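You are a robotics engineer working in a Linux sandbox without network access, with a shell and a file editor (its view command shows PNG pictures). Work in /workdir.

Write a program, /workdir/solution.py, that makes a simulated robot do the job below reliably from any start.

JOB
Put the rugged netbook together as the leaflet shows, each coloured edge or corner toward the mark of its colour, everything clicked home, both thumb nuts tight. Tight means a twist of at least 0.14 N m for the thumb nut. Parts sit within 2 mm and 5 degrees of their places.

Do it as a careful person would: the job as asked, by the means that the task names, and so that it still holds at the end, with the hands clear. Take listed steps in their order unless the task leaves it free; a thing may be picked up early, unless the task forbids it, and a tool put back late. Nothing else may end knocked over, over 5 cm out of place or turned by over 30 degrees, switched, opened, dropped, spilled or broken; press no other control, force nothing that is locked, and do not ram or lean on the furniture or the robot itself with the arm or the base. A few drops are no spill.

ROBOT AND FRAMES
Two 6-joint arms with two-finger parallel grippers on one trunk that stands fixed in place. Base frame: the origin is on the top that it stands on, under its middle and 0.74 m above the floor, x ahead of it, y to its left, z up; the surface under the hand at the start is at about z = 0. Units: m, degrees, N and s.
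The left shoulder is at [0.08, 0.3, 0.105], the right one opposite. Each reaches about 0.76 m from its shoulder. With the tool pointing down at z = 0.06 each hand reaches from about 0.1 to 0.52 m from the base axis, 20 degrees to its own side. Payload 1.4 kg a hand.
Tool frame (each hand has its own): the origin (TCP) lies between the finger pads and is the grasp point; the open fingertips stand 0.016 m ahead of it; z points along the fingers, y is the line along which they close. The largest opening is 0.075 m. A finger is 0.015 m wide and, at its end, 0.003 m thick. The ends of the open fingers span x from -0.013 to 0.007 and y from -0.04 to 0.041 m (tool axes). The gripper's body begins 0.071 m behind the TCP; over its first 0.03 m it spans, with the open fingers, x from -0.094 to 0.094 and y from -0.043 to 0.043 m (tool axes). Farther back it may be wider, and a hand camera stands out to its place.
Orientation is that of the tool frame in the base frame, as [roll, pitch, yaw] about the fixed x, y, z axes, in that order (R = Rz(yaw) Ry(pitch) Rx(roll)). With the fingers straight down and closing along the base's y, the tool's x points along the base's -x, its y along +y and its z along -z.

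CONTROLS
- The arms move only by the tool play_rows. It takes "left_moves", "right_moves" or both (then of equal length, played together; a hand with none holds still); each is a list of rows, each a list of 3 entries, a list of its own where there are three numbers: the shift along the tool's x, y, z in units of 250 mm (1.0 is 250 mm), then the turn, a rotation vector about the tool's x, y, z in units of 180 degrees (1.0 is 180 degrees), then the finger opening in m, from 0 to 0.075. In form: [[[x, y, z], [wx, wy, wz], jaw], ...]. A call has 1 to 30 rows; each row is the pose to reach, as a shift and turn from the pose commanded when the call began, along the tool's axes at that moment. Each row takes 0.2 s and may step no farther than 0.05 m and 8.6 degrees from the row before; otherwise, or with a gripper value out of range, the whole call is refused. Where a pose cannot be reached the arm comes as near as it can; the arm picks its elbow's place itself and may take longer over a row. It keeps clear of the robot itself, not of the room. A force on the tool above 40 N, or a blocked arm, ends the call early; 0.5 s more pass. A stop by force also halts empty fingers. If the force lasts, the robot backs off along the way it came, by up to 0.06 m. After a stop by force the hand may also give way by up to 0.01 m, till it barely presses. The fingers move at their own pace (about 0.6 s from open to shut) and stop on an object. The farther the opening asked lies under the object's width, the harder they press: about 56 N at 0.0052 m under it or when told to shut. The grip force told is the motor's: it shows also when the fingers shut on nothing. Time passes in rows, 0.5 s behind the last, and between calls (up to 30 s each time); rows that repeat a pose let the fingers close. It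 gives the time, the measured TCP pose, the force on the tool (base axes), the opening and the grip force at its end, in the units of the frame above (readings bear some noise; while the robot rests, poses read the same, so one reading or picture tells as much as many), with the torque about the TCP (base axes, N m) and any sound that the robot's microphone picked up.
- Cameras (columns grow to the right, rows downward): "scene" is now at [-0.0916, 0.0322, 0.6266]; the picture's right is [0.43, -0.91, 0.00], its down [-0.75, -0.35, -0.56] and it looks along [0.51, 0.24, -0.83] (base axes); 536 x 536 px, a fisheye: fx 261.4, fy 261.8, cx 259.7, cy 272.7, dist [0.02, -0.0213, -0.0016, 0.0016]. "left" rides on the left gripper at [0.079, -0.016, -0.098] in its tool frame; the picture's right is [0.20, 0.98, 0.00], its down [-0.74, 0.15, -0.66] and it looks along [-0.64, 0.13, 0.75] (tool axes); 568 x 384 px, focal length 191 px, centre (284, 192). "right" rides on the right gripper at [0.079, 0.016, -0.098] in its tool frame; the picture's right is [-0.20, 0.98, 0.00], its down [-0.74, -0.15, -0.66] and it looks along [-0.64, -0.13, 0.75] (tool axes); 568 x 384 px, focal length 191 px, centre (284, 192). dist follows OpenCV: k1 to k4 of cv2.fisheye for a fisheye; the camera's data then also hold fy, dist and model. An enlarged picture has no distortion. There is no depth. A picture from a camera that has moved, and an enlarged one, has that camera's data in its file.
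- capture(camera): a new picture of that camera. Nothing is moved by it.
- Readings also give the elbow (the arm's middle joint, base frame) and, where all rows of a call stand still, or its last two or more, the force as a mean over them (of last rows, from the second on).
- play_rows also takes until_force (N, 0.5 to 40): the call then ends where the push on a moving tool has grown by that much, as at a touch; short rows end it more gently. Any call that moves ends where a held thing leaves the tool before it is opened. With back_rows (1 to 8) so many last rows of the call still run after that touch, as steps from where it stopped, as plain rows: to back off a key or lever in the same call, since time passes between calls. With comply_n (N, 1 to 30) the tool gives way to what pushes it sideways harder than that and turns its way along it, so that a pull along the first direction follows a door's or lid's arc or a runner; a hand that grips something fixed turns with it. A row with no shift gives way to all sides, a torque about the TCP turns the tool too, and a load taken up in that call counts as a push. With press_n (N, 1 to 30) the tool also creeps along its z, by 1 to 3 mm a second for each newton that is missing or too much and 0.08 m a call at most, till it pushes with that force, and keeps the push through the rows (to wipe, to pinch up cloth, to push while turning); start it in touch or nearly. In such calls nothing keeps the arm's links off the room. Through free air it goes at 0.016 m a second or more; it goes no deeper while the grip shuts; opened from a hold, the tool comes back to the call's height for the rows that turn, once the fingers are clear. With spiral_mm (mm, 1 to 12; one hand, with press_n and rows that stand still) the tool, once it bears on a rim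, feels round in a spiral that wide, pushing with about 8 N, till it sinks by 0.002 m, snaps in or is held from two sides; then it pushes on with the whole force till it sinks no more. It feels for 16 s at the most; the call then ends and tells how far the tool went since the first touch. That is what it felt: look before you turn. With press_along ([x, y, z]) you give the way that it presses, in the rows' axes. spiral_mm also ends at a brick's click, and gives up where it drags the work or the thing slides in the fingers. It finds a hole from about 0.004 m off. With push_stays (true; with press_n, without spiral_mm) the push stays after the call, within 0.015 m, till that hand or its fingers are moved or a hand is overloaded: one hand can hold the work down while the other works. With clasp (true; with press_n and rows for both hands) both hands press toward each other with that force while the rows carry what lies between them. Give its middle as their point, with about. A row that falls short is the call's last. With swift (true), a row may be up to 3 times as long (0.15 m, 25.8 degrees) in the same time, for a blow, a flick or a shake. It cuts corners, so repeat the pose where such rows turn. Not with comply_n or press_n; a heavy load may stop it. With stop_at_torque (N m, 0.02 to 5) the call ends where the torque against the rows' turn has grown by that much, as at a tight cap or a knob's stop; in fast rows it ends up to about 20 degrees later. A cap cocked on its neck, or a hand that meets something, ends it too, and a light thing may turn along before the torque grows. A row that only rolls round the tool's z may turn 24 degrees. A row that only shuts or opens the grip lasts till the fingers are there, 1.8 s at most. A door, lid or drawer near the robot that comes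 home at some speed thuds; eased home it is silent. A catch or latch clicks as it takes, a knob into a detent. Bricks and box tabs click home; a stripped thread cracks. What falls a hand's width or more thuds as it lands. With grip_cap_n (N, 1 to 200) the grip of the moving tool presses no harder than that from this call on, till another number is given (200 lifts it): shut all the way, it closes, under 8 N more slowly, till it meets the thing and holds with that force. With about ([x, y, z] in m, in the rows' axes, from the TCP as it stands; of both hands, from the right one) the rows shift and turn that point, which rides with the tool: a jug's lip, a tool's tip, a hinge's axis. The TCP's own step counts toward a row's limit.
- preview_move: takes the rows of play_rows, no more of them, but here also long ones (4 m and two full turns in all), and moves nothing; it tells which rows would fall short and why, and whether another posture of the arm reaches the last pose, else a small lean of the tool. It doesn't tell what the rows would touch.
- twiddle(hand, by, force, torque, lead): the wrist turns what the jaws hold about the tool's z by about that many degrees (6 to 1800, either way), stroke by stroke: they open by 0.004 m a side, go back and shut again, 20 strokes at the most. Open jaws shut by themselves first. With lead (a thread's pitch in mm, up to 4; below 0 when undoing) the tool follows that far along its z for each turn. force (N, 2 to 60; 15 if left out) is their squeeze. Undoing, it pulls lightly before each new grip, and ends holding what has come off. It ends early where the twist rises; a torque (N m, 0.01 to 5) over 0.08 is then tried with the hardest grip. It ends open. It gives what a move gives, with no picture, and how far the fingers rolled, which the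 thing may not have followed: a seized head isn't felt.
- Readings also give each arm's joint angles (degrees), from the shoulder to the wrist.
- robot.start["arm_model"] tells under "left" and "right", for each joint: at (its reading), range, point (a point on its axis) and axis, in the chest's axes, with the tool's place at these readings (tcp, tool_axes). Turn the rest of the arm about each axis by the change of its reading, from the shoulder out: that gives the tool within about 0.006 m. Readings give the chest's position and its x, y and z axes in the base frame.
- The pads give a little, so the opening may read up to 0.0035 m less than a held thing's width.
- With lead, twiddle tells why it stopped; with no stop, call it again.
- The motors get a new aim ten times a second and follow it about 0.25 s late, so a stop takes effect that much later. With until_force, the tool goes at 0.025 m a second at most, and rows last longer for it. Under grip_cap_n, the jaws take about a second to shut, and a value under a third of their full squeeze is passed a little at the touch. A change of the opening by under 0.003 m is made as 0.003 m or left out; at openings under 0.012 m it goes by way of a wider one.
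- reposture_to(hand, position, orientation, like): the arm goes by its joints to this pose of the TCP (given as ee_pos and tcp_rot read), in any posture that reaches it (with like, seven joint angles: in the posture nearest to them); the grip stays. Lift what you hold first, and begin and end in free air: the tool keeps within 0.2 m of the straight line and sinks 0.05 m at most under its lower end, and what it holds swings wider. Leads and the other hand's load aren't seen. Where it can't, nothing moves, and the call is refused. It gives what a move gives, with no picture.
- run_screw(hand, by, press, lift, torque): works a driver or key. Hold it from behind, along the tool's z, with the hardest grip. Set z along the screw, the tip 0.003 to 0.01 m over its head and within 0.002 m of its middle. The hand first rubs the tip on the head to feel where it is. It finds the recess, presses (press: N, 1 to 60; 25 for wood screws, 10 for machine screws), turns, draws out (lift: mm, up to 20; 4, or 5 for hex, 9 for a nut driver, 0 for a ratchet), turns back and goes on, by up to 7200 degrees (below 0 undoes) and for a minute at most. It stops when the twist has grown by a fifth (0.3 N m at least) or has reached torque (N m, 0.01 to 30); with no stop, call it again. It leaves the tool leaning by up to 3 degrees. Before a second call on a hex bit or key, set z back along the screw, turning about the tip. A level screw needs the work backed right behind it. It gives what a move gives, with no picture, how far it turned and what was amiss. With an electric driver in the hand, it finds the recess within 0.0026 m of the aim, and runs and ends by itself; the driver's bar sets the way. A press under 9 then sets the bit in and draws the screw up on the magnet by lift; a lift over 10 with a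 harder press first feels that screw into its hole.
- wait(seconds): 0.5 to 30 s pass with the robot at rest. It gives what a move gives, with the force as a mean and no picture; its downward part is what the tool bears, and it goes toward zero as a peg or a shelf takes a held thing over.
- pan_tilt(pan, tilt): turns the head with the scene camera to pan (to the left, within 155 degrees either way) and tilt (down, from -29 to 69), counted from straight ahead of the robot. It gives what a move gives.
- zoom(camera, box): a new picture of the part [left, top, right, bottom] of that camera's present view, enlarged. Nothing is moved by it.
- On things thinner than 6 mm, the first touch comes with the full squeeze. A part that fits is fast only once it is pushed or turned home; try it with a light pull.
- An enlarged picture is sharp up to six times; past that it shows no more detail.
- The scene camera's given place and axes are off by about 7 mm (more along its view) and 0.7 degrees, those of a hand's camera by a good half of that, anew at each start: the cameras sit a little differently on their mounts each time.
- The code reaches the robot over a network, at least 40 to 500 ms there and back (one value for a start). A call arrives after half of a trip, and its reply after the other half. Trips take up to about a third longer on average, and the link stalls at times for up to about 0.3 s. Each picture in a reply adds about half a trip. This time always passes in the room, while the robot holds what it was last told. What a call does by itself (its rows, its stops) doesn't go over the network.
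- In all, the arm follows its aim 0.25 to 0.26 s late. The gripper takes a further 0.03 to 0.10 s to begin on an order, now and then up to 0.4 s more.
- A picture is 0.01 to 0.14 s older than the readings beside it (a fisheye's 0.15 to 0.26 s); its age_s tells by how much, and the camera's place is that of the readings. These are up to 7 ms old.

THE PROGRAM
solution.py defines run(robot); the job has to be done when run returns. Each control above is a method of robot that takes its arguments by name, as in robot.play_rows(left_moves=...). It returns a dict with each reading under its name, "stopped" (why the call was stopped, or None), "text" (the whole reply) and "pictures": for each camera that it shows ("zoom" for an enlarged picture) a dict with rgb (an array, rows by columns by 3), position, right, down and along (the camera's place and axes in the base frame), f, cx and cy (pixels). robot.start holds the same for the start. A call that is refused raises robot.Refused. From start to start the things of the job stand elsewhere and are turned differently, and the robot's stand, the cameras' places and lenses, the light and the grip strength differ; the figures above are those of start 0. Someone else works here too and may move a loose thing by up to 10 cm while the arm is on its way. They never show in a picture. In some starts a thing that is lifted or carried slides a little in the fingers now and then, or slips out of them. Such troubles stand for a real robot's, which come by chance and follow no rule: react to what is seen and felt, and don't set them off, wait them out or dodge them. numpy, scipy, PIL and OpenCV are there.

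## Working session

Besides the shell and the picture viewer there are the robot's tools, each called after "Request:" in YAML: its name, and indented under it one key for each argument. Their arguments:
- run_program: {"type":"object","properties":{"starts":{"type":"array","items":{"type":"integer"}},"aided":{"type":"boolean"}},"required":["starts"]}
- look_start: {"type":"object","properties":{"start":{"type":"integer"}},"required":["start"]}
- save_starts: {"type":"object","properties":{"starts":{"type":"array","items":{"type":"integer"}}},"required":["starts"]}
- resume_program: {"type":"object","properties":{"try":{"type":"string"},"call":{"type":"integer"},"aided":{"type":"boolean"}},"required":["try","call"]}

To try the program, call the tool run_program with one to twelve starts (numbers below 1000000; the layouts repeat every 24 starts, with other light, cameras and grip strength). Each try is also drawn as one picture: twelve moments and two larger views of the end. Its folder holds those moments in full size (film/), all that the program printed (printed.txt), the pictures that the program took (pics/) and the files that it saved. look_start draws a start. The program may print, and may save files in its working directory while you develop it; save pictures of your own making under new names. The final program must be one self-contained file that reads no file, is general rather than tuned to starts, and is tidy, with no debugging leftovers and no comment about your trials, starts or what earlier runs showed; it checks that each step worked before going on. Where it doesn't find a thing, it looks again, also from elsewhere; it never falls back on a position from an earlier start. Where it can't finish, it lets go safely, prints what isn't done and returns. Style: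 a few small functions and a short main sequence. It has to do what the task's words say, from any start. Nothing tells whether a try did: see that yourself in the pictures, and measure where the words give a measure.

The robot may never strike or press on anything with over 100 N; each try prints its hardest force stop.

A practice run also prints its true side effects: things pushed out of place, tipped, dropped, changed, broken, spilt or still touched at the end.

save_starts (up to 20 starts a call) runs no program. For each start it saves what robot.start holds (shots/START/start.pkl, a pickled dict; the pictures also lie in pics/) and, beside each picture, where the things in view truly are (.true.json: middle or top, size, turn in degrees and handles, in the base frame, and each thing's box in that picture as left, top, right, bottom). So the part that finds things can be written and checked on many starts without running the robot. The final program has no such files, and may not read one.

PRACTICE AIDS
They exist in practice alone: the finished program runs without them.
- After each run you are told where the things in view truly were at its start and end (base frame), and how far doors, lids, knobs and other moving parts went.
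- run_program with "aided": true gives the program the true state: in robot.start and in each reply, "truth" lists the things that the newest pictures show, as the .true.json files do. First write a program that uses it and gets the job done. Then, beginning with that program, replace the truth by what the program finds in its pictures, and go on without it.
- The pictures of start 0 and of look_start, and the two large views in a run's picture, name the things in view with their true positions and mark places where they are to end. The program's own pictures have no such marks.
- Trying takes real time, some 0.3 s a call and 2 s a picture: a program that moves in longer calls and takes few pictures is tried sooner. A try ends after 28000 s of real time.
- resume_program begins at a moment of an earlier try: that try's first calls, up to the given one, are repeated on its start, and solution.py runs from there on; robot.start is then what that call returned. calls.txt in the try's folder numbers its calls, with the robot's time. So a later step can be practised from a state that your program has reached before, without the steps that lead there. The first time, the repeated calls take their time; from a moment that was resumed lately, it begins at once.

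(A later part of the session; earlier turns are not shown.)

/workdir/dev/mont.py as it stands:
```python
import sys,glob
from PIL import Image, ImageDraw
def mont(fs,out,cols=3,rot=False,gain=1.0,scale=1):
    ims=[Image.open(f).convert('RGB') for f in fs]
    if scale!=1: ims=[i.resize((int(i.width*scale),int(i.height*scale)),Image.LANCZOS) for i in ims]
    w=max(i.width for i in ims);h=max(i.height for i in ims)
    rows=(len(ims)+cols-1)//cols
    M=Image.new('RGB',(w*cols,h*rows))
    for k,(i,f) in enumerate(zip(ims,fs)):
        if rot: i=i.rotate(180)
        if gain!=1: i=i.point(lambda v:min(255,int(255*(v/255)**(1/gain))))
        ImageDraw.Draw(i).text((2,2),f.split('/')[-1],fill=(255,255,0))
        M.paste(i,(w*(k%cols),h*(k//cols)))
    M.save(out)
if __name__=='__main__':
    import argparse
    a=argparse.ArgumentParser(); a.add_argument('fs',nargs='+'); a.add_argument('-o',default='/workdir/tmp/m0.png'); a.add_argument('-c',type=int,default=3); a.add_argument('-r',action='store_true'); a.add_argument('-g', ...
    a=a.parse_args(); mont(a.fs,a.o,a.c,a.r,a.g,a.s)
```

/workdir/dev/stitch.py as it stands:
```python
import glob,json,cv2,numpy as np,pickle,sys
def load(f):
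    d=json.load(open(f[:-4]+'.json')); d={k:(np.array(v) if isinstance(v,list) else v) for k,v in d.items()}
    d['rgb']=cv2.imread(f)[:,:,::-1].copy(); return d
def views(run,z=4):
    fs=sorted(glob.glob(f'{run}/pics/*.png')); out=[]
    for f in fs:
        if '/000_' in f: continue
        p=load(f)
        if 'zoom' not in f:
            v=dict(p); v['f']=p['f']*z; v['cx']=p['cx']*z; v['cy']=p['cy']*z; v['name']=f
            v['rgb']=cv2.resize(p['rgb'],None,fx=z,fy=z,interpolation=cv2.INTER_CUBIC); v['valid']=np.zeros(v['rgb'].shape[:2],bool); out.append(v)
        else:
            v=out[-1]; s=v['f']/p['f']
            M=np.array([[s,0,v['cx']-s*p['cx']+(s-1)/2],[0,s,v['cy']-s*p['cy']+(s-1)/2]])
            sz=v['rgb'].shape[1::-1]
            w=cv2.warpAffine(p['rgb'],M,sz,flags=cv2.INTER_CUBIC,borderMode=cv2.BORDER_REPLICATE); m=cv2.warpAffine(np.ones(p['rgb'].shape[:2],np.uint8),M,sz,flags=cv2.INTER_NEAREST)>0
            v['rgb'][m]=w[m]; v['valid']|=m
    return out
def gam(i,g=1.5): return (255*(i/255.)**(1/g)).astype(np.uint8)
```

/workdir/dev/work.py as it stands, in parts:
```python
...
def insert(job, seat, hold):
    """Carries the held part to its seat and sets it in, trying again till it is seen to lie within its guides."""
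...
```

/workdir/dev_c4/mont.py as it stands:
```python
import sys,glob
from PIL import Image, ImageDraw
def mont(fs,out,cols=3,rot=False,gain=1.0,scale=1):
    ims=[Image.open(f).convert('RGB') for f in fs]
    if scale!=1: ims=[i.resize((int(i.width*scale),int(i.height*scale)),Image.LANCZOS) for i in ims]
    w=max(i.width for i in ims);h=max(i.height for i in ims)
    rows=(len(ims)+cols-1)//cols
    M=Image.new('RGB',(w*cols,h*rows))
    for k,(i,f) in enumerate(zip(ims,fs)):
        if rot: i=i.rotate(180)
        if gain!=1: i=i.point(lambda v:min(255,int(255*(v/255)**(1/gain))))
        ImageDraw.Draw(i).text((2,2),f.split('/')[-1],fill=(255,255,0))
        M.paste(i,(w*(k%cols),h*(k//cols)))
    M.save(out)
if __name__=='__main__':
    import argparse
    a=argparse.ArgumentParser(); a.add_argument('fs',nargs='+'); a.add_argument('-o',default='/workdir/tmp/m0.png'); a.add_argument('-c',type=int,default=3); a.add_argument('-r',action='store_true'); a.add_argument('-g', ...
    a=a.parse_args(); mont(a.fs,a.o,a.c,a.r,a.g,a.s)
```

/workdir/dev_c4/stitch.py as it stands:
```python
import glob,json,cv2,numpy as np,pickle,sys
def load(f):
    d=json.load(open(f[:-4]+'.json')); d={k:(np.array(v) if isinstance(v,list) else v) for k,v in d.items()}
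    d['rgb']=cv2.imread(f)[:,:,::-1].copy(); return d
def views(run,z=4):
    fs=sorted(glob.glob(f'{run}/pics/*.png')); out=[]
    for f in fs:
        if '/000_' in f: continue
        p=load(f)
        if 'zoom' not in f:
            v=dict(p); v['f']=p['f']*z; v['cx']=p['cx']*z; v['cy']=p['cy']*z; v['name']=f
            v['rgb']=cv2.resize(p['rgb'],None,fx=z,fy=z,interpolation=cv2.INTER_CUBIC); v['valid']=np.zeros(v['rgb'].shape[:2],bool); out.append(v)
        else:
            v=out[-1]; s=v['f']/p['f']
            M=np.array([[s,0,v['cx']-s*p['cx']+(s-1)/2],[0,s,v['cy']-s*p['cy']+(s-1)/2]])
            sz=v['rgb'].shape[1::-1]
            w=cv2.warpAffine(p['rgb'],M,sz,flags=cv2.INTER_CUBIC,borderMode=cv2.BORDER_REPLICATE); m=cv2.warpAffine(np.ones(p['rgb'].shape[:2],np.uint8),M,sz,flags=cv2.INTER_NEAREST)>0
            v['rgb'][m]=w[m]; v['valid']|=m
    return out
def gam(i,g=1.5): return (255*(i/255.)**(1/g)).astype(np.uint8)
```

Request:
run_program:
  starts: [8,1,0,18]

```text
start 8: the program ran to its end; ended at 521 s after 234 calls; force stops 0; side effects: none; picture: runs/021_start8/film.png
truly, at the start (base frame, m): processor middle [0.214, -0.066, 0.014], turned -6.0 degrees; blower fan middle [0.484, 0.28, 0.006], turned -77.0 degrees; copper heat sink middle [0.363, -0.122, 0.008], turned 106.0 degrees; slim disk middle [0.481, 0.175, 0.005], turned 2.0 degrees; speaker middle [0.517, 0.071, 0.006], turned 85.0 degrees; speaker middle [0.465, 0.031, 0.006], turned -61.0 degrees; service cover middle [0.216, 0.498, 0.006], turned 174.0 degrees; spring clip middle [0.209, -0.252, 0.014], turned -36.0 degrees; blue memory board middle [0.279, -0.093, 0.014], turned -96.0 degrees; blue memory board middle [0.268, -0.198, 0.014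], turned -96.0 degrees; wireless card middle [0.207, -0.136, 0.014], turned -96.0 degrees; coin cell middle [0.2, -0.195, 0.014], turned -96.0 degrees; thumb nut middle [0.6, -0.26, 0.005], turned 16.0 degrees; thumb nut middle [0.319, -0.334, 0.005], turned -107.0 degrees; netbook battery middle [0.435, 0.45, 0.01], turned -94.0 degrees; rubber foot middle [0.31, 0.345, 0.007], turned 93.0 degrees
truly, at the end (base frame, m): processor middle [0.334, 0.166, 0.027], turned -90.0 degrees; blower fan middle [0.308, 0.228, 0.029], turned -90.0 degrees; copper heat sink middle [0.363, -0.122, 0.008], turned 106.0 degrees; slim disk middle [0.481, 0.175, 0.005], turned 2.0 degrees; charging inlet middle [0.548, 0.416, 0.006], turned 55.0 degrees; speaker middle [0.517, 0.071, 0.006], turned 85.0 degrees; speaker middle [0.465, 0.031, 0.006], turned -61.0 degrees; service cover middle [0.216, 0.498, 0.006], turned 174.0 degrees; spring clip middle [0.334, 0.166, 0.035], turned -90.0 degrees; blue memory board middle [0.279, -0.093, 0.014], turned -96.0 degrees; blue memory board middle [0.268, -0.198, 0.014], turned -96.0 degrees; wireless card middle [0.207, -0.136, 0.014], turned -96.0 degrees; coin cell middle [0.2, -0.195, 0.014], turned -96.0 degrees; thumb nut middle [0.319, -0.334, 0.005], turned -107.0 degrees; netbook battery middle [0.404, 0.15, 0.03], turned -90.0 degrees; rubber foot middle [0.31, 0.345, 0.007], turned 93.0 degrees
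heat sink: no way is found to bring the heat sink to its seat
heat sink: no way is found to bring the heat sink to its seat
battery: the battery doesn't lie in its seat
battery: the fingers didn't close on the battery as they should

start 1: the program ran to its end; ended at 713 s after 327 calls; force stops 0; side effects: none; picture: runs/021_start1/film.png
truly, at the start (base frame, m): processor middle [0.231, -0.007, 0.014], turned -2.0 degrees; blower fan middle [0.438, 0.353, 0.006], turned -165.0 degrees; copper heat sink middle [0.461, -0.166, 0.005], turned -173.0 degrees; slim disk middle [0.445, 0.236, 0.005], turned -1.0 degrees; charging inlet middle [0.415, 0.134, 0.006], turned 32.0 degrees; speaker middle [0.494, -0.053, 0.006], turned -147.0 degrees; speaker middle [0.439, 0.075, 0.006], turned 102.0 degrees; service cover middle [0.096, 0.549, 0.006], turned -132.0 degrees; spring clip middle [0.24, -0.193, 0.014], turned -32.0 degrees; blue memory board middle [0.297, -0.03, 0.014], turned -92.0 degrees; blue memory board middle [0.294, -0.135, 0.014], turned -92.0 degrees; wireless card middle [0.229, -0.077, 0.014], turned -92.0 degrees; coin cell middle [0.227, -0.137, 0.014], turned -92.0 degrees; thumb nut middle [0.215, -0.322, 0.005], turned -86.0 degrees; thumb nut middle [0.299, -0.301, 0.005], turned 121.0 degrees; netbook battery middle [0.384, 0.547, 0.01], turned -90.0 degrees
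truly, at the end (base frame, m): processor middle [0.231, -0.007, 0.014], turned -2.0 degrees; blower fan middle [0.438, 0.353, 0.006], turned -165.0 degrees; copper heat sink middle [0.461, -0.166, 0.005], turned -173.0 degrees; slim disk middle [0.445, 0.236, 0.005], turned -1.0 degrees; charging inlet middle [0.415, 0.134, 0.006], turned 32.0 degrees; speaker middle [0.494, -0.053, 0.006], turned -147.0 degrees; speaker middle [0.439, 0.075, 0.006], turned 102.0 degrees; service cover middle [0.096, 0.549, 0.006], turned -132.0 degrees; spring clip middle [0.24, -0.193, 0.014], turned -32.0 degrees; blue memory board middle [0.238, 0.204, 0.027], turned -91.0 degrees; blue memory board middle [0.289, -0.133, 0.014], turned -93.0 degrees; wireless card middle [0.213, 0.28, 0.027], turned -90.0 degrees; coin cell middle [0.277, 0.167, 0.027], turned -121.0 degrees; thumb nut middle [0.215, -0.322, 0.005], turned -86.0 degrees; thumb nut middle [0.299, -0.301, 0.005], turned 121.0 degrees; netbook battery middle [0.384, 0.547, 0.01], turned -90.0 degrees
wireless card: the wireless card doesn't lie in its seat
memory: the right arm was stopped: stopped in row 3 (right hand): the arm was blocked (hand on something outside); the commanded pose is now the measured one
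memory: the left hand doesn't settle

start 0: the program ran to its end; ended at 978 s after 392 calls; force stops 0; side effects: none; picture: runs/021_start0/film.png
truly, at the start (base frame, m): processor middle [0.176, -0.091, 0.014], turned 7.0 degrees; blower fan middle [0.487, 0.285, 0.006], turned 106.0 degrees; copper heat sink middle [0.374, -0.286, 0.009], turned 82.0 degrees; slim disk middle [0.499, 0.421, 0.005], turned 0.0 degrees; charging inlet middle [0.479, -0.025, 0.006], turned -136.0 degrees; speaker middle [0.139, 0.057, 0.006], turned -3.0 degrees; speaker middle [0.468, 0.171, 0.006], turned 124.0 degrees; service cover middle [0.15, 0.533, 0.006], turned -101.0 degrees; spring clip middle [0.215, -0.272, 0.014], turned -23.0 degrees; blue memory board middle [0.245, -0.102, 0.014], turned -83.0 degrees; blue memory board middle [0.258, -0.206, 0.014], turned -83.0 degrees; wireless card middle [0.185, -0.16, 0.014], turned -83.0 degrees; coin cell middle [0.193, -0.22, 0.014], turned -83.0 degrees; netbook battery middle [0.416, 0.479, 0.01], turned -90.0 degrees; rubber foot middle [0.32, 0.336, 0.007], turned -8.0 degrees; rubber foot middle [0.66, 0.398, 0.007], turned -59.0 degrees
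truly, at the end (base frame, m): processor middle [0.176, -0.091, 0.014], turned 7.0 degrees; blower fan middle [0.487, 0.285, 0.006], turned 106.0 degrees; copper heat sink middle [0.374, -0.286, 0.009], turned 82.0 degrees; slim disk middle [0.296, 0.071, 0.028], turned -89.0 degrees; charging inlet middle [0.353, 0.062, 0.029], turned -54.0 degrees; speaker middle [0.23, 0.228, 0.029], turned 91.0 degrees; speaker middle [0.232, 0.072, 0.029], turned 91.0 degrees; service cover middle [0.15, 0.533, 0.006], turned -101.0 degrees; spring clip middle [0.215, -0.272, 0.014], turned -23.0 degrees; blue memory board middle [0.245, -0.102, 0.014], turned -83.0 degrees; blue memory board middle [0.258, -0.206, 0.014], turned -83.0 degrees; wireless card middle [0.185, -0.16, 0.014], turned -83.0 degrees; coin cell middle [0.193, -0.22, 0.014], turned -83.0 degrees; netbook battery middle [0.416, 0.479, 0.01], turned -90.0 degrees; rubber foot middle [0.218, 0.287, 0.045], turned -56.0 degrees; rubber foot middle [0.159, 0.291, 0.007], turned 154.0 degrees
inlet: the inlet isn't seen where it was put
inlet: no inlet is seen
foot: the foot doesn't lie in its seat
foot: the left hand doesn't settle

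start 18: the program ran to its end; ended at 580 s after 179 calls; force stops 0; side effects: none; picture: runs/021_start18/film.png
truly, at the start (base frame, m): processor middle [0.232, -0.052, 0.014], turned -3.0 degrees; copper heat sink middle [0.492, -0.225, 0.003], turned -138.0 degrees; slim disk middle [0.475, 0.11, 0.005], turned -12.0 degrees; speaker middle [0.463, -0.049, 0.006], turned -119.0 degrees; speaker middle [0.487, 0.329, 0.006], turned 179.0 degrees; service cover middle [0.21, 0.517, 0.006], turned 76.0 degrees; spring clip middle [0.236, -0.237, 0.014], turned -34.0 degrees; blue memory board middle [0.298, -0.076, 0.014], turned -93.0 degrees; blue memory board middle [0.292, -0.181, 0.014], turned -93.0 degrees; wireless card middle [0.228, -0.122, 0.014], turned -93.0 degrees; coin cell middle [0.225, -0.182, 0.014], turned -93.0 degrees; thumb nut middle [0.318, -0.317, 0.005], turned 77.0 degrees; thumb nut middle [0.226, -0.327, 0.005], turned -11.0 degrees; netbook battery middle [0.411, 0.432, 0.01], turned -91.0 degrees; rubber foot middle [0.451, 0.292, 0.007], turned -58.0 degrees; rubber foot middle [0.359, 0.571, 0.007], turned 113.0 degrees
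truly, at the end (base frame, m): processor middle [0.232, -0.052, 0.014], turned -3.0 degrees; blower fan middle [0.619, 0.457, 0.006], turned 37.0 degrees; copper heat sink middle [0.492, -0.225, 0.003], turned -138.0 degrees; slim disk middle [0.475, 0.11, 0.005], turned -12.0 degrees; charging inlet middle [0.504, 0.386, 0.006], turned 74.0 degrees; speaker middle [0.463, -0.049, 0.006], turned -119.0 degrees; speaker middle [0.487, 0.329, 0.006], turned 179.0 degrees; service cover middle [0.29, 0.151, 0.044], turned -90.0 degrees; spring clip middle [0.236, -0.237, 0.014], turned -34.0 degrees; blue memory board middle [0.298, -0.076, 0.014], turned -93.0 degrees; blue memory board middle [0.292, -0.181, 0.014], turned -93.0 degrees; wireless card middle [0.228, -0.122, 0.014], turned -93.0 degrees; thumb nut middle [0.358, 0.114, 0.045], turned 53.0 degrees; netbook battery middle [0.411, 0.432, 0.01], turned -91.0 degrees; rubber foot middle [0.359, 0.571, 0.007], turned 113.0 degrees; rubber foot middle [0.515, 0.433, 0.007], turned -80.0 degrees
```

```bash
cd /workdir; cat > dev/lg.sh <<'E'
#!/bin/bash
# usage: lg.sh run_dir [pattern to drop]
grep -v " pic \| move \| res \| sight \| cal \| fingers \| cand \| found \| route \| furniture ${2:+\\|$2}" $1/log.txt | cut -c1-${W:-170}
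E
Q=" align \| register \| regauge \| search \| misfit \| direct \| locate \| inspect \| TW "; W=130 dev/lg.sh runs/021_start8 "$Q"; echo; W=130 dev/lg.sh runs/021_start18 "$Q"; grep " TW " runs/021_start18/log.txt | awk '{printf "%s/%s ", $3,$5}'
```

```text
117/138 N [289.1  149.58  23.5 ] -89.94 [ 0.94  1.21  0.    0.    0.   -0.4 ]
117/138 head [-6.61  2.73  2.3   0.18  0.62  0.13]
117/198 PREPARED []
117/200 ===== fan left 50.00 strain 1.60 1.76 lean 5.00
179/249 gripped [ 0.04 -0.42  0.46  0.05 -0.08 -0.17] 48.80 50.00 55.20
196/274 touch 4.44 depth 7.00
197/277 sunk 0.58
197/279 SEATED 0 0.43 1.18 7.00
202/286 CHECK fan 0.70 -0.35 False
202/287 ===== processor left 35.00 strain 1.14 2.19 lean 0.00
220/306 gripped [-0.71 -0.26 -2.67  0.41  0.22  0.04] 33.80 35.00 54.40
240/345 touch 2.40 depth 2.70
241/348 pressed 6.00 [-0.5, 0.37, 7.65] False [334.76 164.45  23.85]
242/350 eased 2.70
242/352 SEATED 0 0.43 2.79 2.70
246/358 CHECK processor 0.46 0.56 False
270/393 netbook [-0.13 -0.04  0.    0.    0.   -0.02]
270/421 netbook [-0.13 -0.03  0.    0.    0.   -0.02]
270/421 GAVE UP stop
270/422 ===== clip right 10.80 strain 2.35 4.85 lean 15.00
311/441 gripped [ 0.69 -0.68  0.31 -0.09  0.13 -0.25] 10.00 10.80 55.10
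343/505 touch 2.84 depth 3.40
346/512 wiggled 2.33
348/515 pressed 6.00 [-0.49, -0.66, 7.07] False [334.22 168.52  33.16]
349/517 eased 5.54
349/519 SEATED 0 2.91 5.62 3.40
368/555 touch 1.96 depth 3.40
370/558 pressed 6.00 [-3.21, -3.62, 5.09] False [333.92 166.09  29.67]
371/560 eased 2.02
371/561 SEATED 1 0.37 2.65 3.40
373/566 pressed 10.00 [1.62, 1.32, 12.12] False [334.37 165.72  29.04]
374/569 pressed 15.00 [-1.1, -1.49, 15.76] False [334.29 164.53  27.43]
376/571 pressed 20.00 [-2.39, -2.39, 20.02] False [333.73 163.45  25.72]
377.0 REPLY {'heard': 'snap'}
377/575 pressed 26.00 [-2.63, -2.81, 25.06] True [332.49 161.81  19.16]
382/584 CHECK clip 0.60 -1.16 True
382/585 ===== battery left 47.40 strain 1.15 1.67 lean 0.00
415/613 gripped [ 1.25  0.55  0.33 -0.09  0.53  0.07] 47.60 47.40 55.20
452/668 touch 4.71 depth 10.80
453/671 sunk 0.61
453/673 SEATED 0 0.84 1.04 10.80
458/679 CHECK battery 4.04 7.53 False
458/679 MISHAP the battery doesn't lie in its seat
473/699 netbook [-0.13  0.01  0.    0.    0.   -0.03]
473/699 ===== battery left 47.40 strain 2.00 1.56 lean 0.00
504/724 gripped [ 0.23 -0.54 -2.55 -0.64 -0.06  0.15] 0.00 47.40 38.50
518/740 netbook [-0.13  0.07  0.    0.    0.   -0.01]
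518/740 GAVE UP stop
518/740 END

135/156 N [283.55 152.35  23.5 ] -89.21 [-4.55 -3.01  0.    0.    0.    1.67]
135/156 head [ 2.04 -0.76  1.1  -0.25 -0.6  -1.53]
135/207 PREPARED []
135/207 ===== cover left 13.00 strain 1.12 1.01 lean 0.00
199/258 gripped [ 0.34  1.05 -0.88  0.02  0.14  0.17] 13.30 13.00 50.20
227/297 touch 5.02 depth 10.00
229/300 sunk -0.91
229/303 SEATED 0 0.99 0.58 10.00
234/313 CHECK cover 0.83 0.04 False
234/314 ===== nut right 19.60 strain 1.54 3.29 lean 10.00
268/344 gripped [ 0.17 -0.48  0.12  0.24 -0.09 -0.2 ] 18.90 19.60 49.60
291/378 touch 2.75 depth 4.00
295/385 wiggled -0.52
295/387 SEATED 0 1.67 0.13 4.00
300/394 STROKE left 231
324/416 NUT False 0.94 4.46
465/620 NUT False 0.49 2.23
570/767 NUT True 1.19 0.87
580/775 END
0.05/37.30 0.07/35.10 0.08/35.00 0.08/39.60 0.08/39.90 0.10/40.50 0.08/39.10 0.06/35.70 0.06/40.70 0.07/40.00 0.07/40.00 0.06/39.30 0.05/40.00 0.10/40.20 0.08/39.30 0.42/40.40 
```

```bash
cd /workdir; Q=" align \| register \| regauge \| search \| misfit \| direct \| locate \| inspect \| TW \| N \| head "; W=120 dev/lg.sh runs/021_start1 "$Q"; echo; W=120 dev/lg.sh runs/021_start0 "$Q"; ls runs/021_start8/ov | tail -8
```

```text
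178/256 sweep 0.14 0.56 []
178/257 PREPARED []
178/258 ===== coin cell left 20.00 strain 1.29 3.35 lean 5.00
207/287 gripped [ 1.46  2.25 -1.75  1.4   0.33  0.13] 18.50 20.00 51.80
224/316 touch 4.23 depth 1.75
228/323 wiggled 4.19
229/326 pressed 6.00 [-3.25, 1.6, 7.53] False [273.46 168.32  28.82]
230/328 eased 5.31
230/330 SEATED 0 1.71 5.48 1.75
243/352 touch 4.58 depth 1.75
247/359 wiggled 2.84
248/361 pressed 6.00 [-2.07, 0.72, 6.33] False [271.29 168.28  26.92]
250/363 eased 3.36
250/365 SEATED 1 1.47 3.59 1.75
259/382 touch 4.62 depth 1.75
263/389 wiggled 4.72
264/391 pressed 6.00 [-2.48, 0.6, 7.17] False [272.45 169.66  29.01]
266/393 eased 5.62
266/395 SEATED 2 0.66 5.72 1.75
270/401 CHECK coin cell 2.05 5.25 False
270/402 push left [ -3.9  -11.62  13.84 -15.91   5.08   4.37] 2.37 29.15
279/410 pressed 10.00 [-1.43, 0.43, 10.63] False [272.55 169.47  28.45]
280.9 REPLY {'heard': 'snap'}
281/413 pressed 15.00 [-1.34, 0.65, 16.51] True [272.2  169.7   27.59]
282/414 PUSHED 0.56 [ 0.57 -1.02 -0.16 -0.51  0.29  0.1 ] True
286/419 CHECK coin cell 3.03 3.57 True
286/420 ===== wireless card left 30.00 strain 1.69 5.06 lean 10.00
303/437 gripped [ 0.62  0.71 -0.8   0.23 -0.01  0.17] 29.10 30.00 52.00
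321/473 touch 6.53 depth 2.70
325/481 wiggled 2.58
326/484 pressed 6.00 [-1.73, -0.07, 8.37] False [203.64 282.12  25.13]
328/487 eased 3.00
328/488 SEATED 0 1.70 3.55 2.70
338/512 touch 2.26 depth 2.70
339/515 pressed 6.00 [-1.67, 0.5, 9.12] False [204.43 282.06  25.03]
341/518 eased 2.98
341/519 SEATED 1 1.07 3.45 2.70
343/524 pressed 10.00 [-1.12, 0.22, 10.03] False [204.89 281.76  25.05]
345/527 pressed 15.00 [-1.21, -0.05, 16.4] False [205.17 281.9   24.68]
346/530 pressed 20.00 [-1.44, 0.48, 21.19] False [205.29 281.72  24.18]
348/533 pressed 26.00 [-1.01, 0.86, 27.51] False [205.48 281.76  23.71]
349/536 pressed 32.00 [-1.46, 0.37, 31.92] False [205.3  281.83  22.6 ]
354/545 CHECK wireless card 0.51 2.93 False
354/546 push left [  5.79 -14.95  11.39 -10.03   0.24  24.34] 3.10 28.80
369.9 REPLY {'heard': 'snap'}
372/562 pressed 10.00 [-2.08, -0.07, 13.15] False [205.66 282.37  29.32]
373/564 pressed 15.00 [-1.18, -0.54, 16.32] False [205.72 282.77  29.15]
375/567 pressed 20.00 [-0.83, -0.84, 21.33] False [205.3  282.89  28.35]
376/569 pressed 26.00 [-0.59, -1.59, 26.1] False [204.29 283.07  26.83]
378/570 pressed 32.00 [-1.53, -0.18, 31.92] False [203.04 283.13  25.45]
380/572 pressed 38.00 [-2.73, -0.69, 39.21] False [202.88 283.26  25.1 ]
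381/574 PUSHED 0.87 [ 1.02 -0.17  1.14  1.27  1.98 -0.15] False
385/579 CHECK wireless card 1.61 2.67 False
385/579 push left [ 0.09 -1.54  5.97 -7.17  0.13  0.03] 2.80 28.80
395/589 pressed 38.00 [0.72, -1.02, 32.84] False [202.91 284.1   25.43]
396/591 PUSHED 0.89 [ 1.52  0.12  0.96  0.54  0.5  -0.05] False
400/597 CHECK wireless card 1.56 2.47 False
400/597 MISHAP the wireless card doesn't lie in its seat
413/615 netbook [ 0.24 -0.21  0.    0.    0.    0.  ]
413/615 ===== wireless card left 30.00 strain 6.02 4.60 lean 20.00
438/635 gripped [-0.53 -0.19 -1.3   0.07  0.29 -0.15] 28.60 30.00 51.70
440.1 REPLY {'heard': 'pop'}
456/664 touch 1.35 depth 2.70
457/666 pressed 6.00 [-0.16, -0.61, 5.8] False [200.76 282.26  27.68]
458/668 eased 1.64
458/670 SEATED 0 0.65 2.11 2.70
460.9 REPLY {'heard': 'snap'}
461/674 pressed 10.00 [-1.88, -0.16, 8.84] True [201.31 281.58  26.42]
466/682 CHECK wireless card 0.37 1.08 True
466/683 ===== memory left 67.80 strain 1.13 2.58 lean 0.00
489/704 gripped [ 0.88  0.68 -1.49  0.3   0.17  0.02] 66.40 67.80 52.20
514/742 touch 1.79 depth 2.70
516/745 pressed 6.00 [-2.84, 1.13, 8.42] False [231.34 206.81  24.75]
517/748 eased 2.59
517/750 SEATED 0 0.14 3.00 2.70
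520/753 pressed 10.00 [-1.72, 0.23, 10.07] False [231.54 206.31  24.69]
521/756 pressed 15.00 [-1.43, 0.19, 15.12] False [231.54 206.64  24.31]
523/758 pressed 20.00 [-1.54, 0.58, 20.71] False [231.61 206.73  23.63]
524/761 pressed 26.00 [-1.63, 1.03, 25.57] False [230.91 207.09  21.82]
526/763 pressed 32.00 [-3.75, 1.65, 30.57] False [229.22 207.66  20.3 ]
531/772 CHECK memory 0.52 2.64 False
531/772 push left [-2.27 -6.26  7.83 -8.84  2.56  2.47] 2.33 26.90
541/780 pressed 10.00 [-1.61, 0.83, 12.17] False [233.14 206.01  30.34]
543/781 pressed 15.00 [-0.85, 0.38, 14.95] False [233.08 206.56  29.89]
544.2 REPLY {'heard': 'snap'}
544/783 pressed 20.00 [-0.39, 0.9, 20.55] True [232.7  206.37  28.28]
546/785 PUSHED 4.00 [ 2.06 -0.53  3.15 -0.07  0.16  0.11] True
549/790 CHECK memory 0.10 1.14 True
549/790 ===== memory right 29.90 strain 3.01 5.55 lean 20.00
577/815 gripped [-2.33  1.03 -1.52  0.34  0.54 -0.26] 28.80 29.90 51.80
596/847 touch 2.82 depth 2.70
600/853 wiggled 2.81
602/857 pressed 6.00 [0.38, 1.8, 9.19] False [184.45 208.09  24.57]
603/858 eased 3.30
603/861 SEATED 0 0.47 3.67 2.70
606/866 pressed 10.00 [-1.12, -2.92, 9.29] False [185.96 207.33  23.94]
607/869 pressed 15.00 [-0.82, -0.32, 16.08] False [185.98 206.75  22.82]
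609/872 pressed 20.00 [-0.83, -0.44, 21.38] False [184.85 204.61  19.89]
610/875 pressed 26.00 [-0.12, 1.17, 27.55] False [184.19 202.49  14.13]
611.8 REPLY {'stopped': 'stopped in row 3 (right hand): the arm was blocked (hand on something outside); the commanded p
613/879 MISHAP the right arm was stopped: stopped in row 3 (right hand): the arm was blocked (hand on something outside)
644/927 netbook [-0.03  0.48  0.    0.    0.   -0.25]
644/928 ===== memory left 67.80 strain 4.18 3.98 lean 5.00
697/973 MISHAP the left hand doesn't settle
710/993 netbook [-0.03  0.49  0.    0.    0.   -0.24]
710/993 GAVE UP stop
710/993 END

174/244 sweep 0.14 0.56 ['foot']
186/257 sweep 0.65 0.43 ['foot']
204/277 sweep 0.65 -0.13 ['foot']
216/292 sweep 0.14 -0.40 ['foot']
241/318 sweep 0.40 0.56 []
241/318 PREPARED []
241/320 ===== speaker left 56.00 strain 1.13 1.99 lean 0.00
262/339 gripped [-1.37 -0.63  0.15 -0.12  0.38 -0.03] 54.90 56.00 55.80
279/365 touch 1.92 depth 8.00
280/366 pressed 6.00 [-1.53, 0.53, 5.09] False [236.28 224.11  26.92]
281/368 eased 0.42
281/369 SEATED 0 0.68 0.73 8.00
285/374 CHECK speaker 0.69 -0.29 False
285/375 ===== speaker left 15.80 strain 1.35 1.41 lean 0.00
304/394 gripped [-0.47  0.75  0.29 -0.17 -0.04  0.2 ] 14.90 15.80 56.20
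319/417 touch 2.68 depth 8.00
320/419 sunk -0.53
320/421 SEATED 0 0.41 0.00 8.00
324/426 CHECK speaker 0.61 0.19 False
324/426 ===== inlet left 13.80 strain 4.02 4.31 lean 20.00
348/449 gripped [-0.45  1.99  0.01  0.06 -0.09  0.18] 12.90 13.80 56.20
364/473 touch 7.66 depth 4.70
368/480 wiggled 7.55
369/483 pressed 6.00 [-2.25, 1.41, 6.66] False [360.62  53.17  36.36]
370/485 eased 8.45
370/486 SEATED 0 0.55 8.19 4.70
372/490 pressed 10.00 [-1.35, 1.39, 10.59] False [359.64  52.82  36.  ]
374/492 pressed 15.00 [-1.62, 1.06, 16.73] False [359.42  52.82  35.28]
375/495 pressed 20.00 [-3.02, 2.84, 21.71] False [358.25  52.89  34.23]
377/498 pressed 26.00 [-2.25, 1.4, 24.52] False [355.78  55.82  28.75]
378/500 pressed 32.00 [-2.47, 2.09, 32.05] False [355.23  55.75  27.92]
383/507 MISHAP the inlet isn't seen where it was put
394/524 netbook [-0.19  0.33  0.    0.    0.    0.02]
447/589 sweep 0.14 0.56 ['inlet']
457/603 sweep 0.65 0.43 ['inlet']
477/624 sweep 0.65 -0.13 ['inlet']
489/637 sweep 0.14 -0.40 ['inlet']
515/662 sweep 0.40 0.56 ['inlet']
531/680 sweep 0.22 0.36 ['inlet']
544/697 sweep 0.46 0.25 ['inlet']
554/709 sweep 0.46 0 ['inlet']
572/726 sweep 0.50 -0.30 ['inlet']
581/739 sweep 0.28 -0.18 ['inlet']
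606/761 sweep 0.14 0.05 ['inlet']
606/761 MISHAP no inlet is seen
623/778 netbook [-0.16  0.21  0.    0.    0.    0.  ]
623/778 GAVE UP stop
623/778 ===== disk left 54.00 strain 2.43 1.68 lean 0.00
655/801 gripped [ 0.41 -1.02 -0.28  0.26 -0.    0.04] 53.00 54.00 55.70
678/833 touch 0.57 depth 4.70
678/834 SEATED 0 0.72 1.07 4.70
683/841 CHECK disk 0.64 0.20 False
683/862 ===== foot left 18.00 strain 1.21 2.25 lean 5.00
717/888 gripped [-0.67  1.2  -1.48  0.11  0.49  0.31] 13.90 18.00 55.70
735/920 touch 0.62 depth 3.60
735/921 SEATED 0 0.50 0.39 3.60
737/925 pressed 10.00 [-1.49, 0.2, 10.59] False [225.56 283.84  40.1 ]
739/928 pressed 15.00 [-1.81, -0.08, 16.93] False [225.87 283.93  39.8 ]
740/931 pressed 20.00 [-2.4, 0.63, 22.43] False [226.28 283.72  39.7 ]
742/934 pressed 26.00 [-1.79, -0.16, 26.36] False [226.53 283.9   39.3 ]
743/937 pressed 32.00 [-1.26, 0.04, 30.98] False [226.24 283.92  37.79]
748/945 CHECK foot 0.43 1.29 False
748/946 push left [  1.29 -13.83  10.68 -10.47   2.32  13.7 ] 3.01 51.30
755/954 pressed 10.00 [-1.4, 0.69, 11.16] False [226.31 283.31  52.21]
756.4 REPLY {'heard': 'snap'}
756/957 pressed 15.00 [-1.35, 0.66, 15.76] True [227.03 283.72  51.58]
758/959 PUSHED 1.43 [ 1.1  -1.02  1.02 -0.15  0.7  -0.26] True
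761/964 CHECK foot 0.77 0.97 True
761/979 ===== foot left 18.00 strain 6.23 3.25 lean 20.00
792/1015 ===== foot left 18.00 strain 4.96 3.25 lean 20.00
814/1034 gripped [-1.43  0.31 -1.56 -0.18  0.07 -0.2 ] 14.00 18.00 56.20
833/1068 touch 1.82 depth 3.60
834/1071 pressed 6.00 [-1.9, -0.54, 6.04] False [409.99 280.06  41.49]
835/1073 eased -0.60
835/1074 SEATED 0 0.50 -0.05 3.60
837/1078 pressed 10.00 [-0.68, -0.39, 10.17] False [410.19 279.43  40.96]
838/1081 pressed 15.00 [-1.61, -0.34, 15.58] False [409.97 279.99  39.63]
840/1084 pressed 20.00 [-3.36, -1.1, 21.43] False [409.85 280.71  38.71]
841/1088 pressed 26.00 [-3.5, -0.74, 25.22] False [408.16 280.25  34.22]
842/1091 pressed 29.76 [-3.28, -1.28, 29.85] False [406.89 280.38  32.89]
844.9 REPLY {'heard': 'snap'}
847/1100 CHECK foot 0.28 -0.46 False
847/1100 push left [-15.44   1.86  -7.95  -0.83  29.4  -30.18] 2.01 51.30
861/1116 pressed 10.00 [-3.23, 0.14, 10.02] False [409.57 285.11  51.79]
862/1118 pressed 15.00 [-2.48, 0.66, 15.6] False [409.54 285.03  51.48]
864/1121 pressed 20.00 [-1.97, 0.21, 21.06] False [409.33 285.05  50.98]
865/1123 pressed 26.00 [-1.58, 1.23, 25.08] False [407.   284.98  46.07]
866/1126 pressed 32.00 [-1.91, 0.44, 31.24] False [406.62 285.51  44.94]
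868/1129 pressed 38.00 [-2.62, 0.24, 37.8] False [406.43 285.51  44.34]
869/1132 PUSHED 1.81 [ 0.85  0.5   0.92 -0.15 -0.29 -0.16] False
873/1138 CHECK foot 0.64 0.64 False
873/1138 push left [-0.06  0.99  4.54 -5.43 -0.19  0.17] 1.58 51.30
882/1149 pressed 38.00 [-0.89, 0.15, 34.4] False [406.89 283.65  45.09]
883/1151 PUSHED 1.85 [-0.11 -1.22  1.63 -0.28  0.1  -0.02] False
887/1156 CHECK foot 0.50 0.52 False
887/1156 MISHAP the foot doesn't lie in its seat
895/1172 netbook [-0.22  0.45  0.    0.    0.   -0.02]
895/1172 ===== foot left 18.00 strain 2.75 1.42 lean 0.00
921/1197 gripped [-0.11  0.72 -0.54 -0.16 -0.01  0.02] 16.50 18.00 55.90
954/1268 MISHAP the left hand doesn't settle
975/1306 netbook [-1.34 -1.71  0.    0.    0.    0.83]
975/1306 GAVE UP stop
975/1306 END
019_inspect.jpg
020_locate.jpg
021_held.jpg
022_held.jpg
023_held.jpg
024_held.jpg
025_inspect.jpg
026_inspect.jpg
```

```bash
cd /workdir; grep " pic " runs/021_start0/log.txt | awk '{printf "%s:%s:%s ", $1,$3,$4}' | cut -c1-900; echo; grep " pic " runs/021_start1/log.txt | awk '{printf "%s:%s:%s ", $1,$3,$4}' | cut -c1-400; ls runs/021_start0/ov/01[4-9]*; python dev/mont.py runs/021_start0/ov/002* runs/021_start0/ov/01[89]* runs/021_start1/ov/00[59]* runs/021_start8/ov/02[456]* -s 0.9
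```

```text
174/244:1:sweep 186/257:2:sweep 204/277:3:sweep 216/292:4:sweep 241/318:5:sweep 255/332:6:locate 272/355:7:held 275/360:8:held 281/369:9:held 285/374:10:inspect 293/383:11:locate 295/385:12:locate 311/405:13:held 315/412:14:held 320/421:15:held 324/426:16:inspect 331/433:17:locate 356/462:18:held 362/470:19:held 370/486:20:held 383/507:21:inspect 447/590:22:sweep 457/604:23:sweep 477/624:24:sweep 489/637:25:sweep 515/663:26:sweep 531/681:27:sweep 544/697:28:sweep 554/709:29:sweep 572/726:30:sweep 581/739:31:sweep 606/761:32:sweep 642/789:33:locate 645/792:34:locate 665/816:35:held 674/827:36:held 678/834:37:held 683/841:38:inspect 710/881:39:locate 725/902:40:held 730/912:41:held 735/921:42:held 748/945:43:inspect 761/964:44:inspect 787/1002:45:nofind 792/1006:46:nofind 803/1024:47:locate 822/1049:48:held 826/1057:49:held 835/1074:50:held 847/1100:51:inspect 854/1108:52:inspect 873/1138:

178/257:1:sweep 192/271:2:locate 195/274:3:locate 215/301:4:held 221/312:5:held 230/330:6:held 233/335:7:held 240/348:8:held 250/365:9:held 252/371:10:held 255/376:11:held 266/395:12:held 270/401:13:inspect 286/419:14:inspect 292/427:15:locate 295/430:16:locate 313/458:17:held 318/468:18:held 328/488:19:held 330/495:20:held 333/503:21:held 341/519:22:held 354/545:23:inspect 363/555:24:inspect 385/
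runs/021_start0/ov/014_held.jpg
runs/021_start0/ov/015_held.jpg
runs/021_start0/ov/016_inspect.jpg
runs/021_start0/ov/017_locate.jpg
runs/021_start0/ov/018_held.jpg
runs/021_start0/ov/019_held.jpg
```

```bash
cd /workdir; python dev/mont.py runs/021_start0/ov/002* runs/021_start0/ov/02[01]* runs/021_start1/ov/00[69]* runs/021_start1/ov/014* runs/021_start8/ov/02[456]* -s 0.92 && echo ok
```

```text
ok
```

View /workdir/tmp/m0.png

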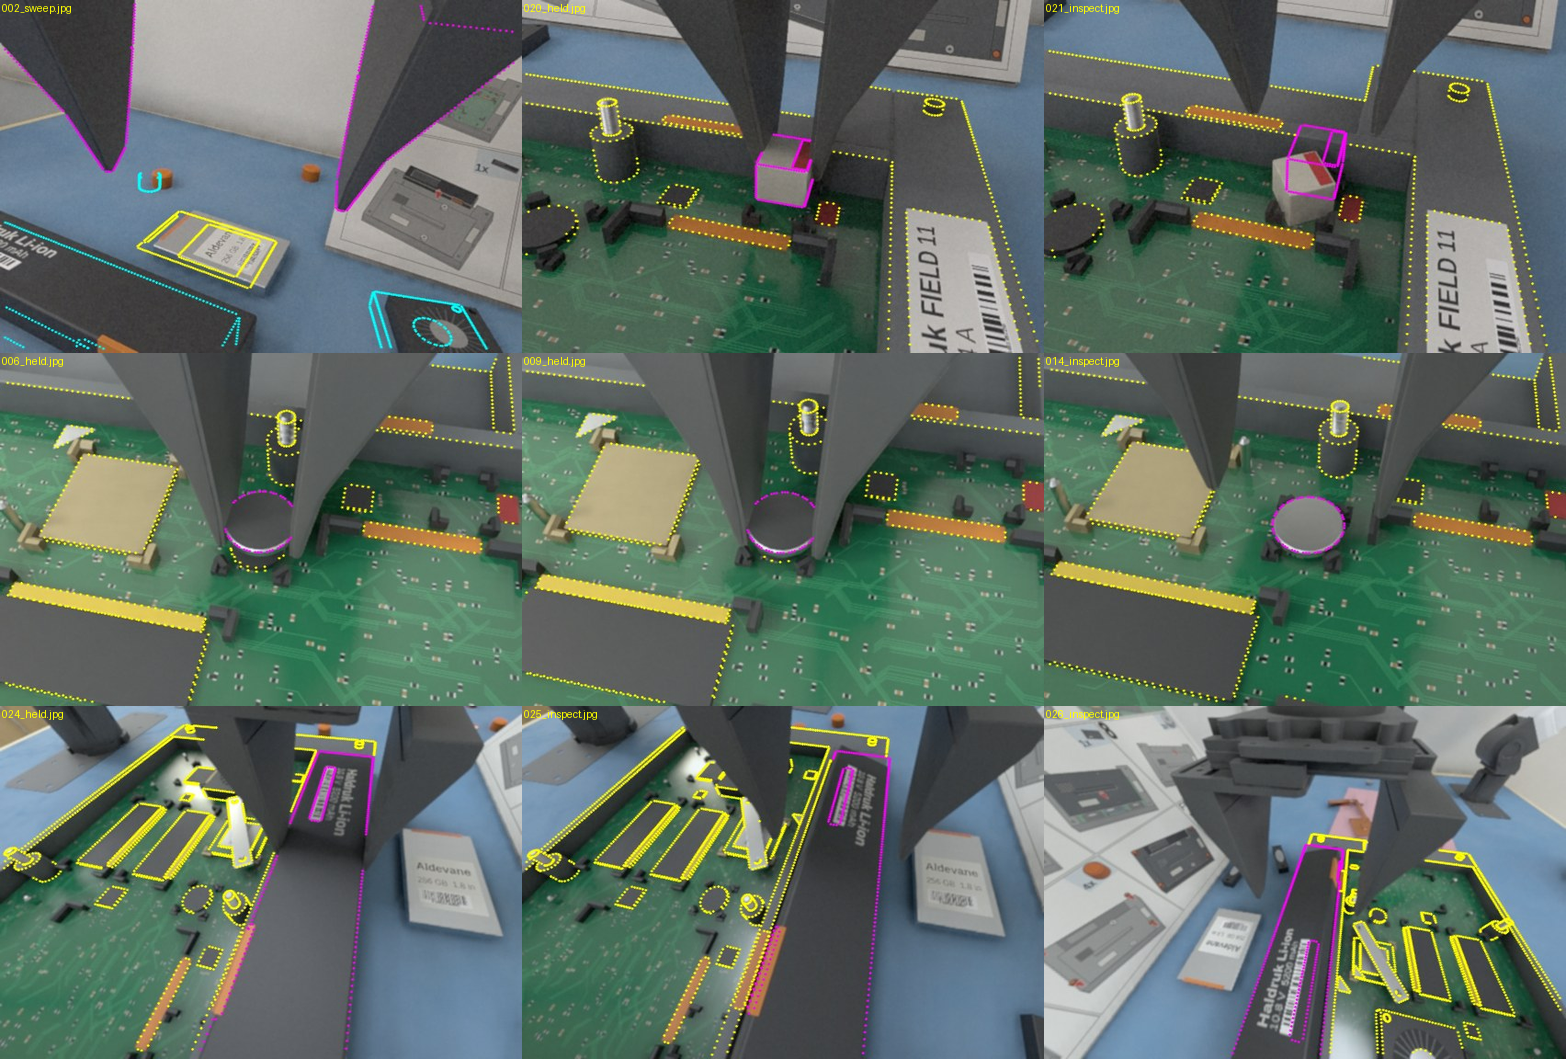

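```bash
cd /workdir; python - <<'E'
import cv2,glob,numpy as np,sys
sys.path.insert(0,'dev')
from stitch import gam
def near(run,t):
    best=None
    for l in open(f'runs/{run}/calls.txt'):
        w=l.split()
        if len(w)>3 and w[3] in('zoom','capture'):
            d=abs(float(w[1])-t)
            if best is None or d<best[0]: best=(d,int(w[0]))
    return glob.glob(f'runs/{run}/pics/{best[1]:03d}_*.png')[0]
def crop(run,t,box,s):
    im=cv2.imread(near(run,t))[::-1,::-1]; x0,y0,x1,y1=box
    return cv2.resize(gam(im[y0:y1,x0:x1].copy(),1.6),(520,390),interpolation=cv2.INTER_CUBIC)
ims=[crop('021_start0',370,(200,120,380,255),3),crop('021_start0',362,(200,120,380,255),3),crop('021_start1',286,(430,90,568,194),3),
     crop('021_start8',425,(100,0,500,300),1),crop('021_start8',458,(150,0,450,225),1),crop('021_start8',492,(100,100,480,384),1)]
cv2.imwrite('tmp/m0.png',np.vstack([np.hstack(ims[:3]),np.hstack(ims[3:])]))
E
```

```text
Traceback (most recent call last):
  File "<stdin>", line 15, in <module>
  File "<stdin>", line 13, in crop
  File "<stdin>", line 11, in near
IndexError: list index out of range
```

View /workdir/tmp/m0.png

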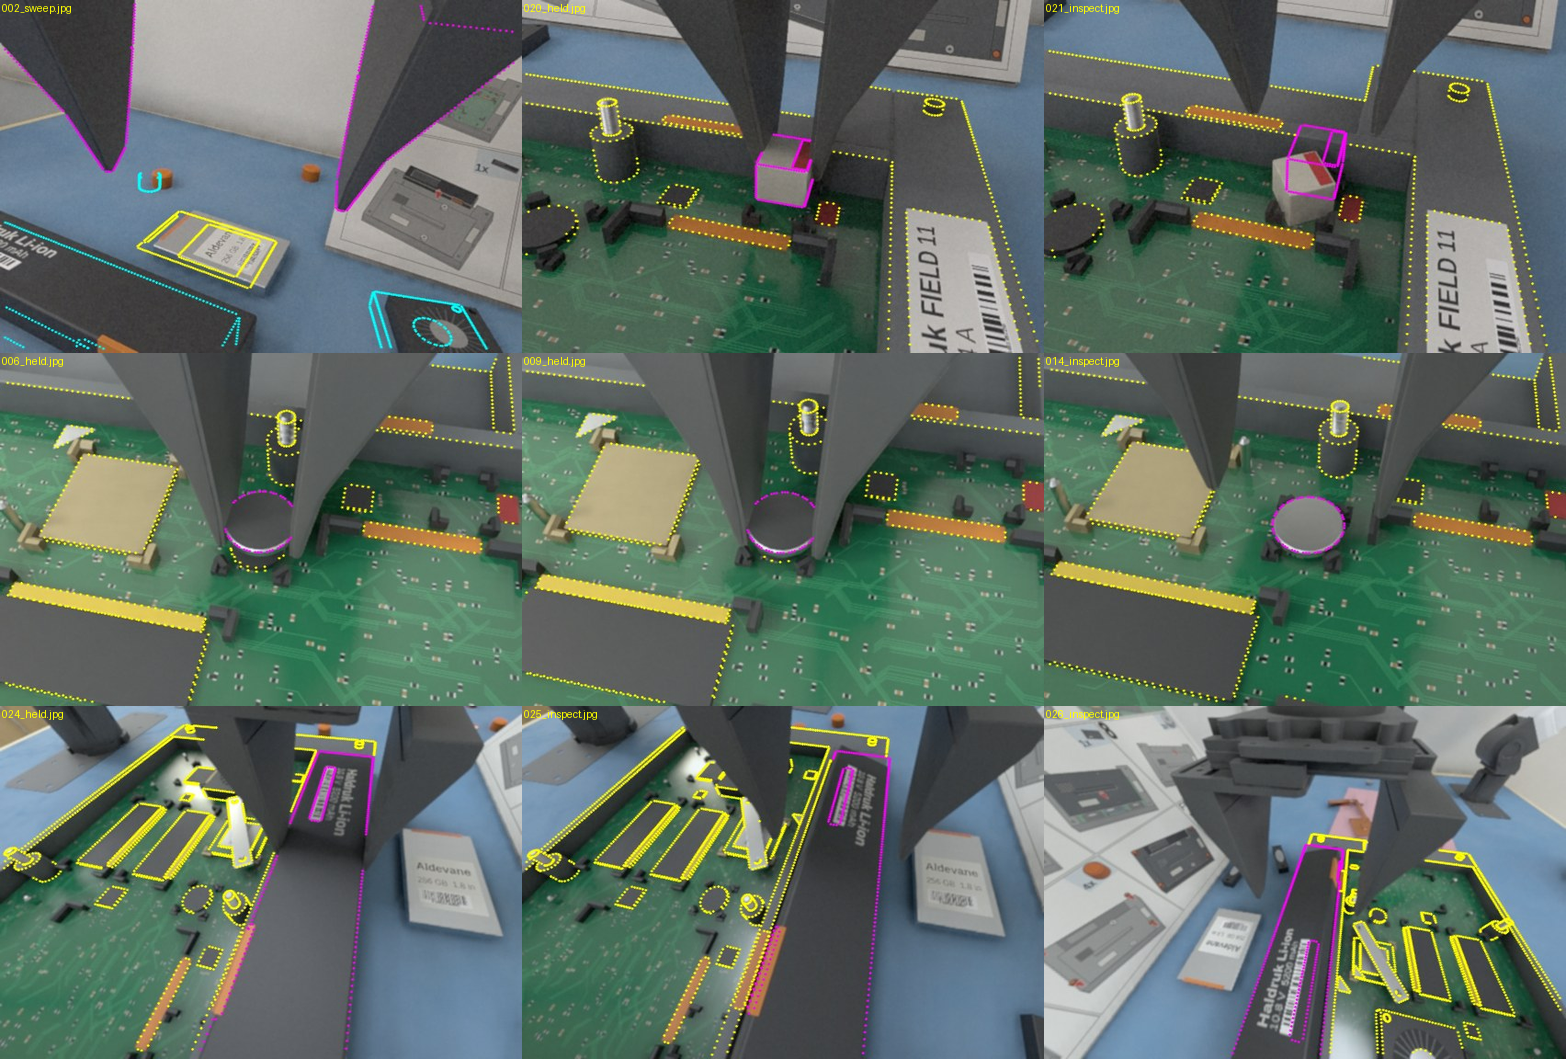

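```bash
cd /workdir; ls runs/021_start0/pics | head -12 | tr '\n' ' '; grep -n "zoom\|capture" runs/021_start0/calls.txt | head -5; cat runs/021_start0/pics/$(ls runs/021_start0/pics | grep json | sed -n 8p) | head -c 500; ls runs/021_start0/pics | wc -l;  ls runs/021_start0/pics | tail -4
```

```text
000_left.json 000_left.png 000_right.json 000_right.png 000_scene.json 000_scene.png 001_zoom.json 001_zoom.png 002_zoom.json 002_zoom.png 012_zoom.json 012_zoom.png 1:1 0.1 s zoom
2:2 1.9 s zoom
9:9 16.7 s zoom
12:12 21.4 s zoom
15:15 25.5 s zoom
{"position": [-0.1093, -0.0672, 0.6377], "right": [-0.799, -0.6013, 0.0], "down": [-0.4474, 0.5945, -0.6682], "along": [0.4018, -0.5339, -0.744], "f": 718.9, "cx": 267.8, "cy": 267.8, "age_s": 0.197}174
413_left.json
413_left.png
441_zoom.json
441_zoom.png
```

```bash
cd /workdir; cat > dev/raw.py <<'E'
import cv2,glob,numpy as np,sys
from stitch import gam
def raw(run,ov):
    """the program's picture that the overlay number ov was drawn on"""
    o=cv2.imread(glob.glob(f'/workdir/runs/{run}/ov/{ov:03d}_*')[0]); o=cv2.resize(o,(71,48),interpolation=cv2.INTER_AREA).astype(float).mean(2); best=(-2,None)
    for f in glob.glob(f'/workdir/runs/{run}/pics/*.png'):
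        im=cv2.imread(f)[::-1,::-1]; c=np.corrcoef(cv2.resize(im,(71,48),interpolation=cv2.INTER_AREA).mean(2).ravel(),o.ravel())[0,1]
        if c>best[0]: best=(c,f)
    print(ov,best); return cv2.imread(best[1])[::-1,::-1]
def sheet(items,cols=3):
    ims=[cv2.resize(gam(raw(run,ov)[y0:y1,x0:x1].copy(),1.5),(520,390),interpolation=cv2.INTER_CUBIC) for run,ov,(x0,y0,x1,y1) in items]
    ims+=[ims[0]*0]*(-len(ims)%cols)
    cv2.imwrite('/workdir/tmp/m0.png',np.vstack([np.hstack(ims[i:i+cols]) for i in range(0,len(ims),cols)]))
E
cd dev; python -c "
from raw import *
sheet([('021_start0',20,(200,120,380,255)),('021_start0',19,(200,120,380,255)),('021_start1',14,(430,90,568,194)),('021_start8',22,(100,0,500,300)),('021_start8',25,(150,0,450,225)),('021_start8',26,(100,100,480,384))])"
```

```text
20 (np.float64(0.9870232054330328), '/workdir/runs/021_start0/pics/177_zoom.png')
19 (np.float64(0.9871390867651215), '/workdir/runs/021_start0/pics/172_zoom.png')
14 (np.float64(0.984840683628022), '/workdir/runs/021_start1/pics/144_zoom.png')
22 (np.float64(0.9748093709365654), '/workdir/runs/021_start8/pics/227_zoom.png')
25 (np.float64(0.9680907523194833), '/workdir/runs/021_start8/pics/241_zoom.png')
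26 (np.float64(0.9831930906604776), '/workdir/runs/021_start8/pics/254_left.png')
```

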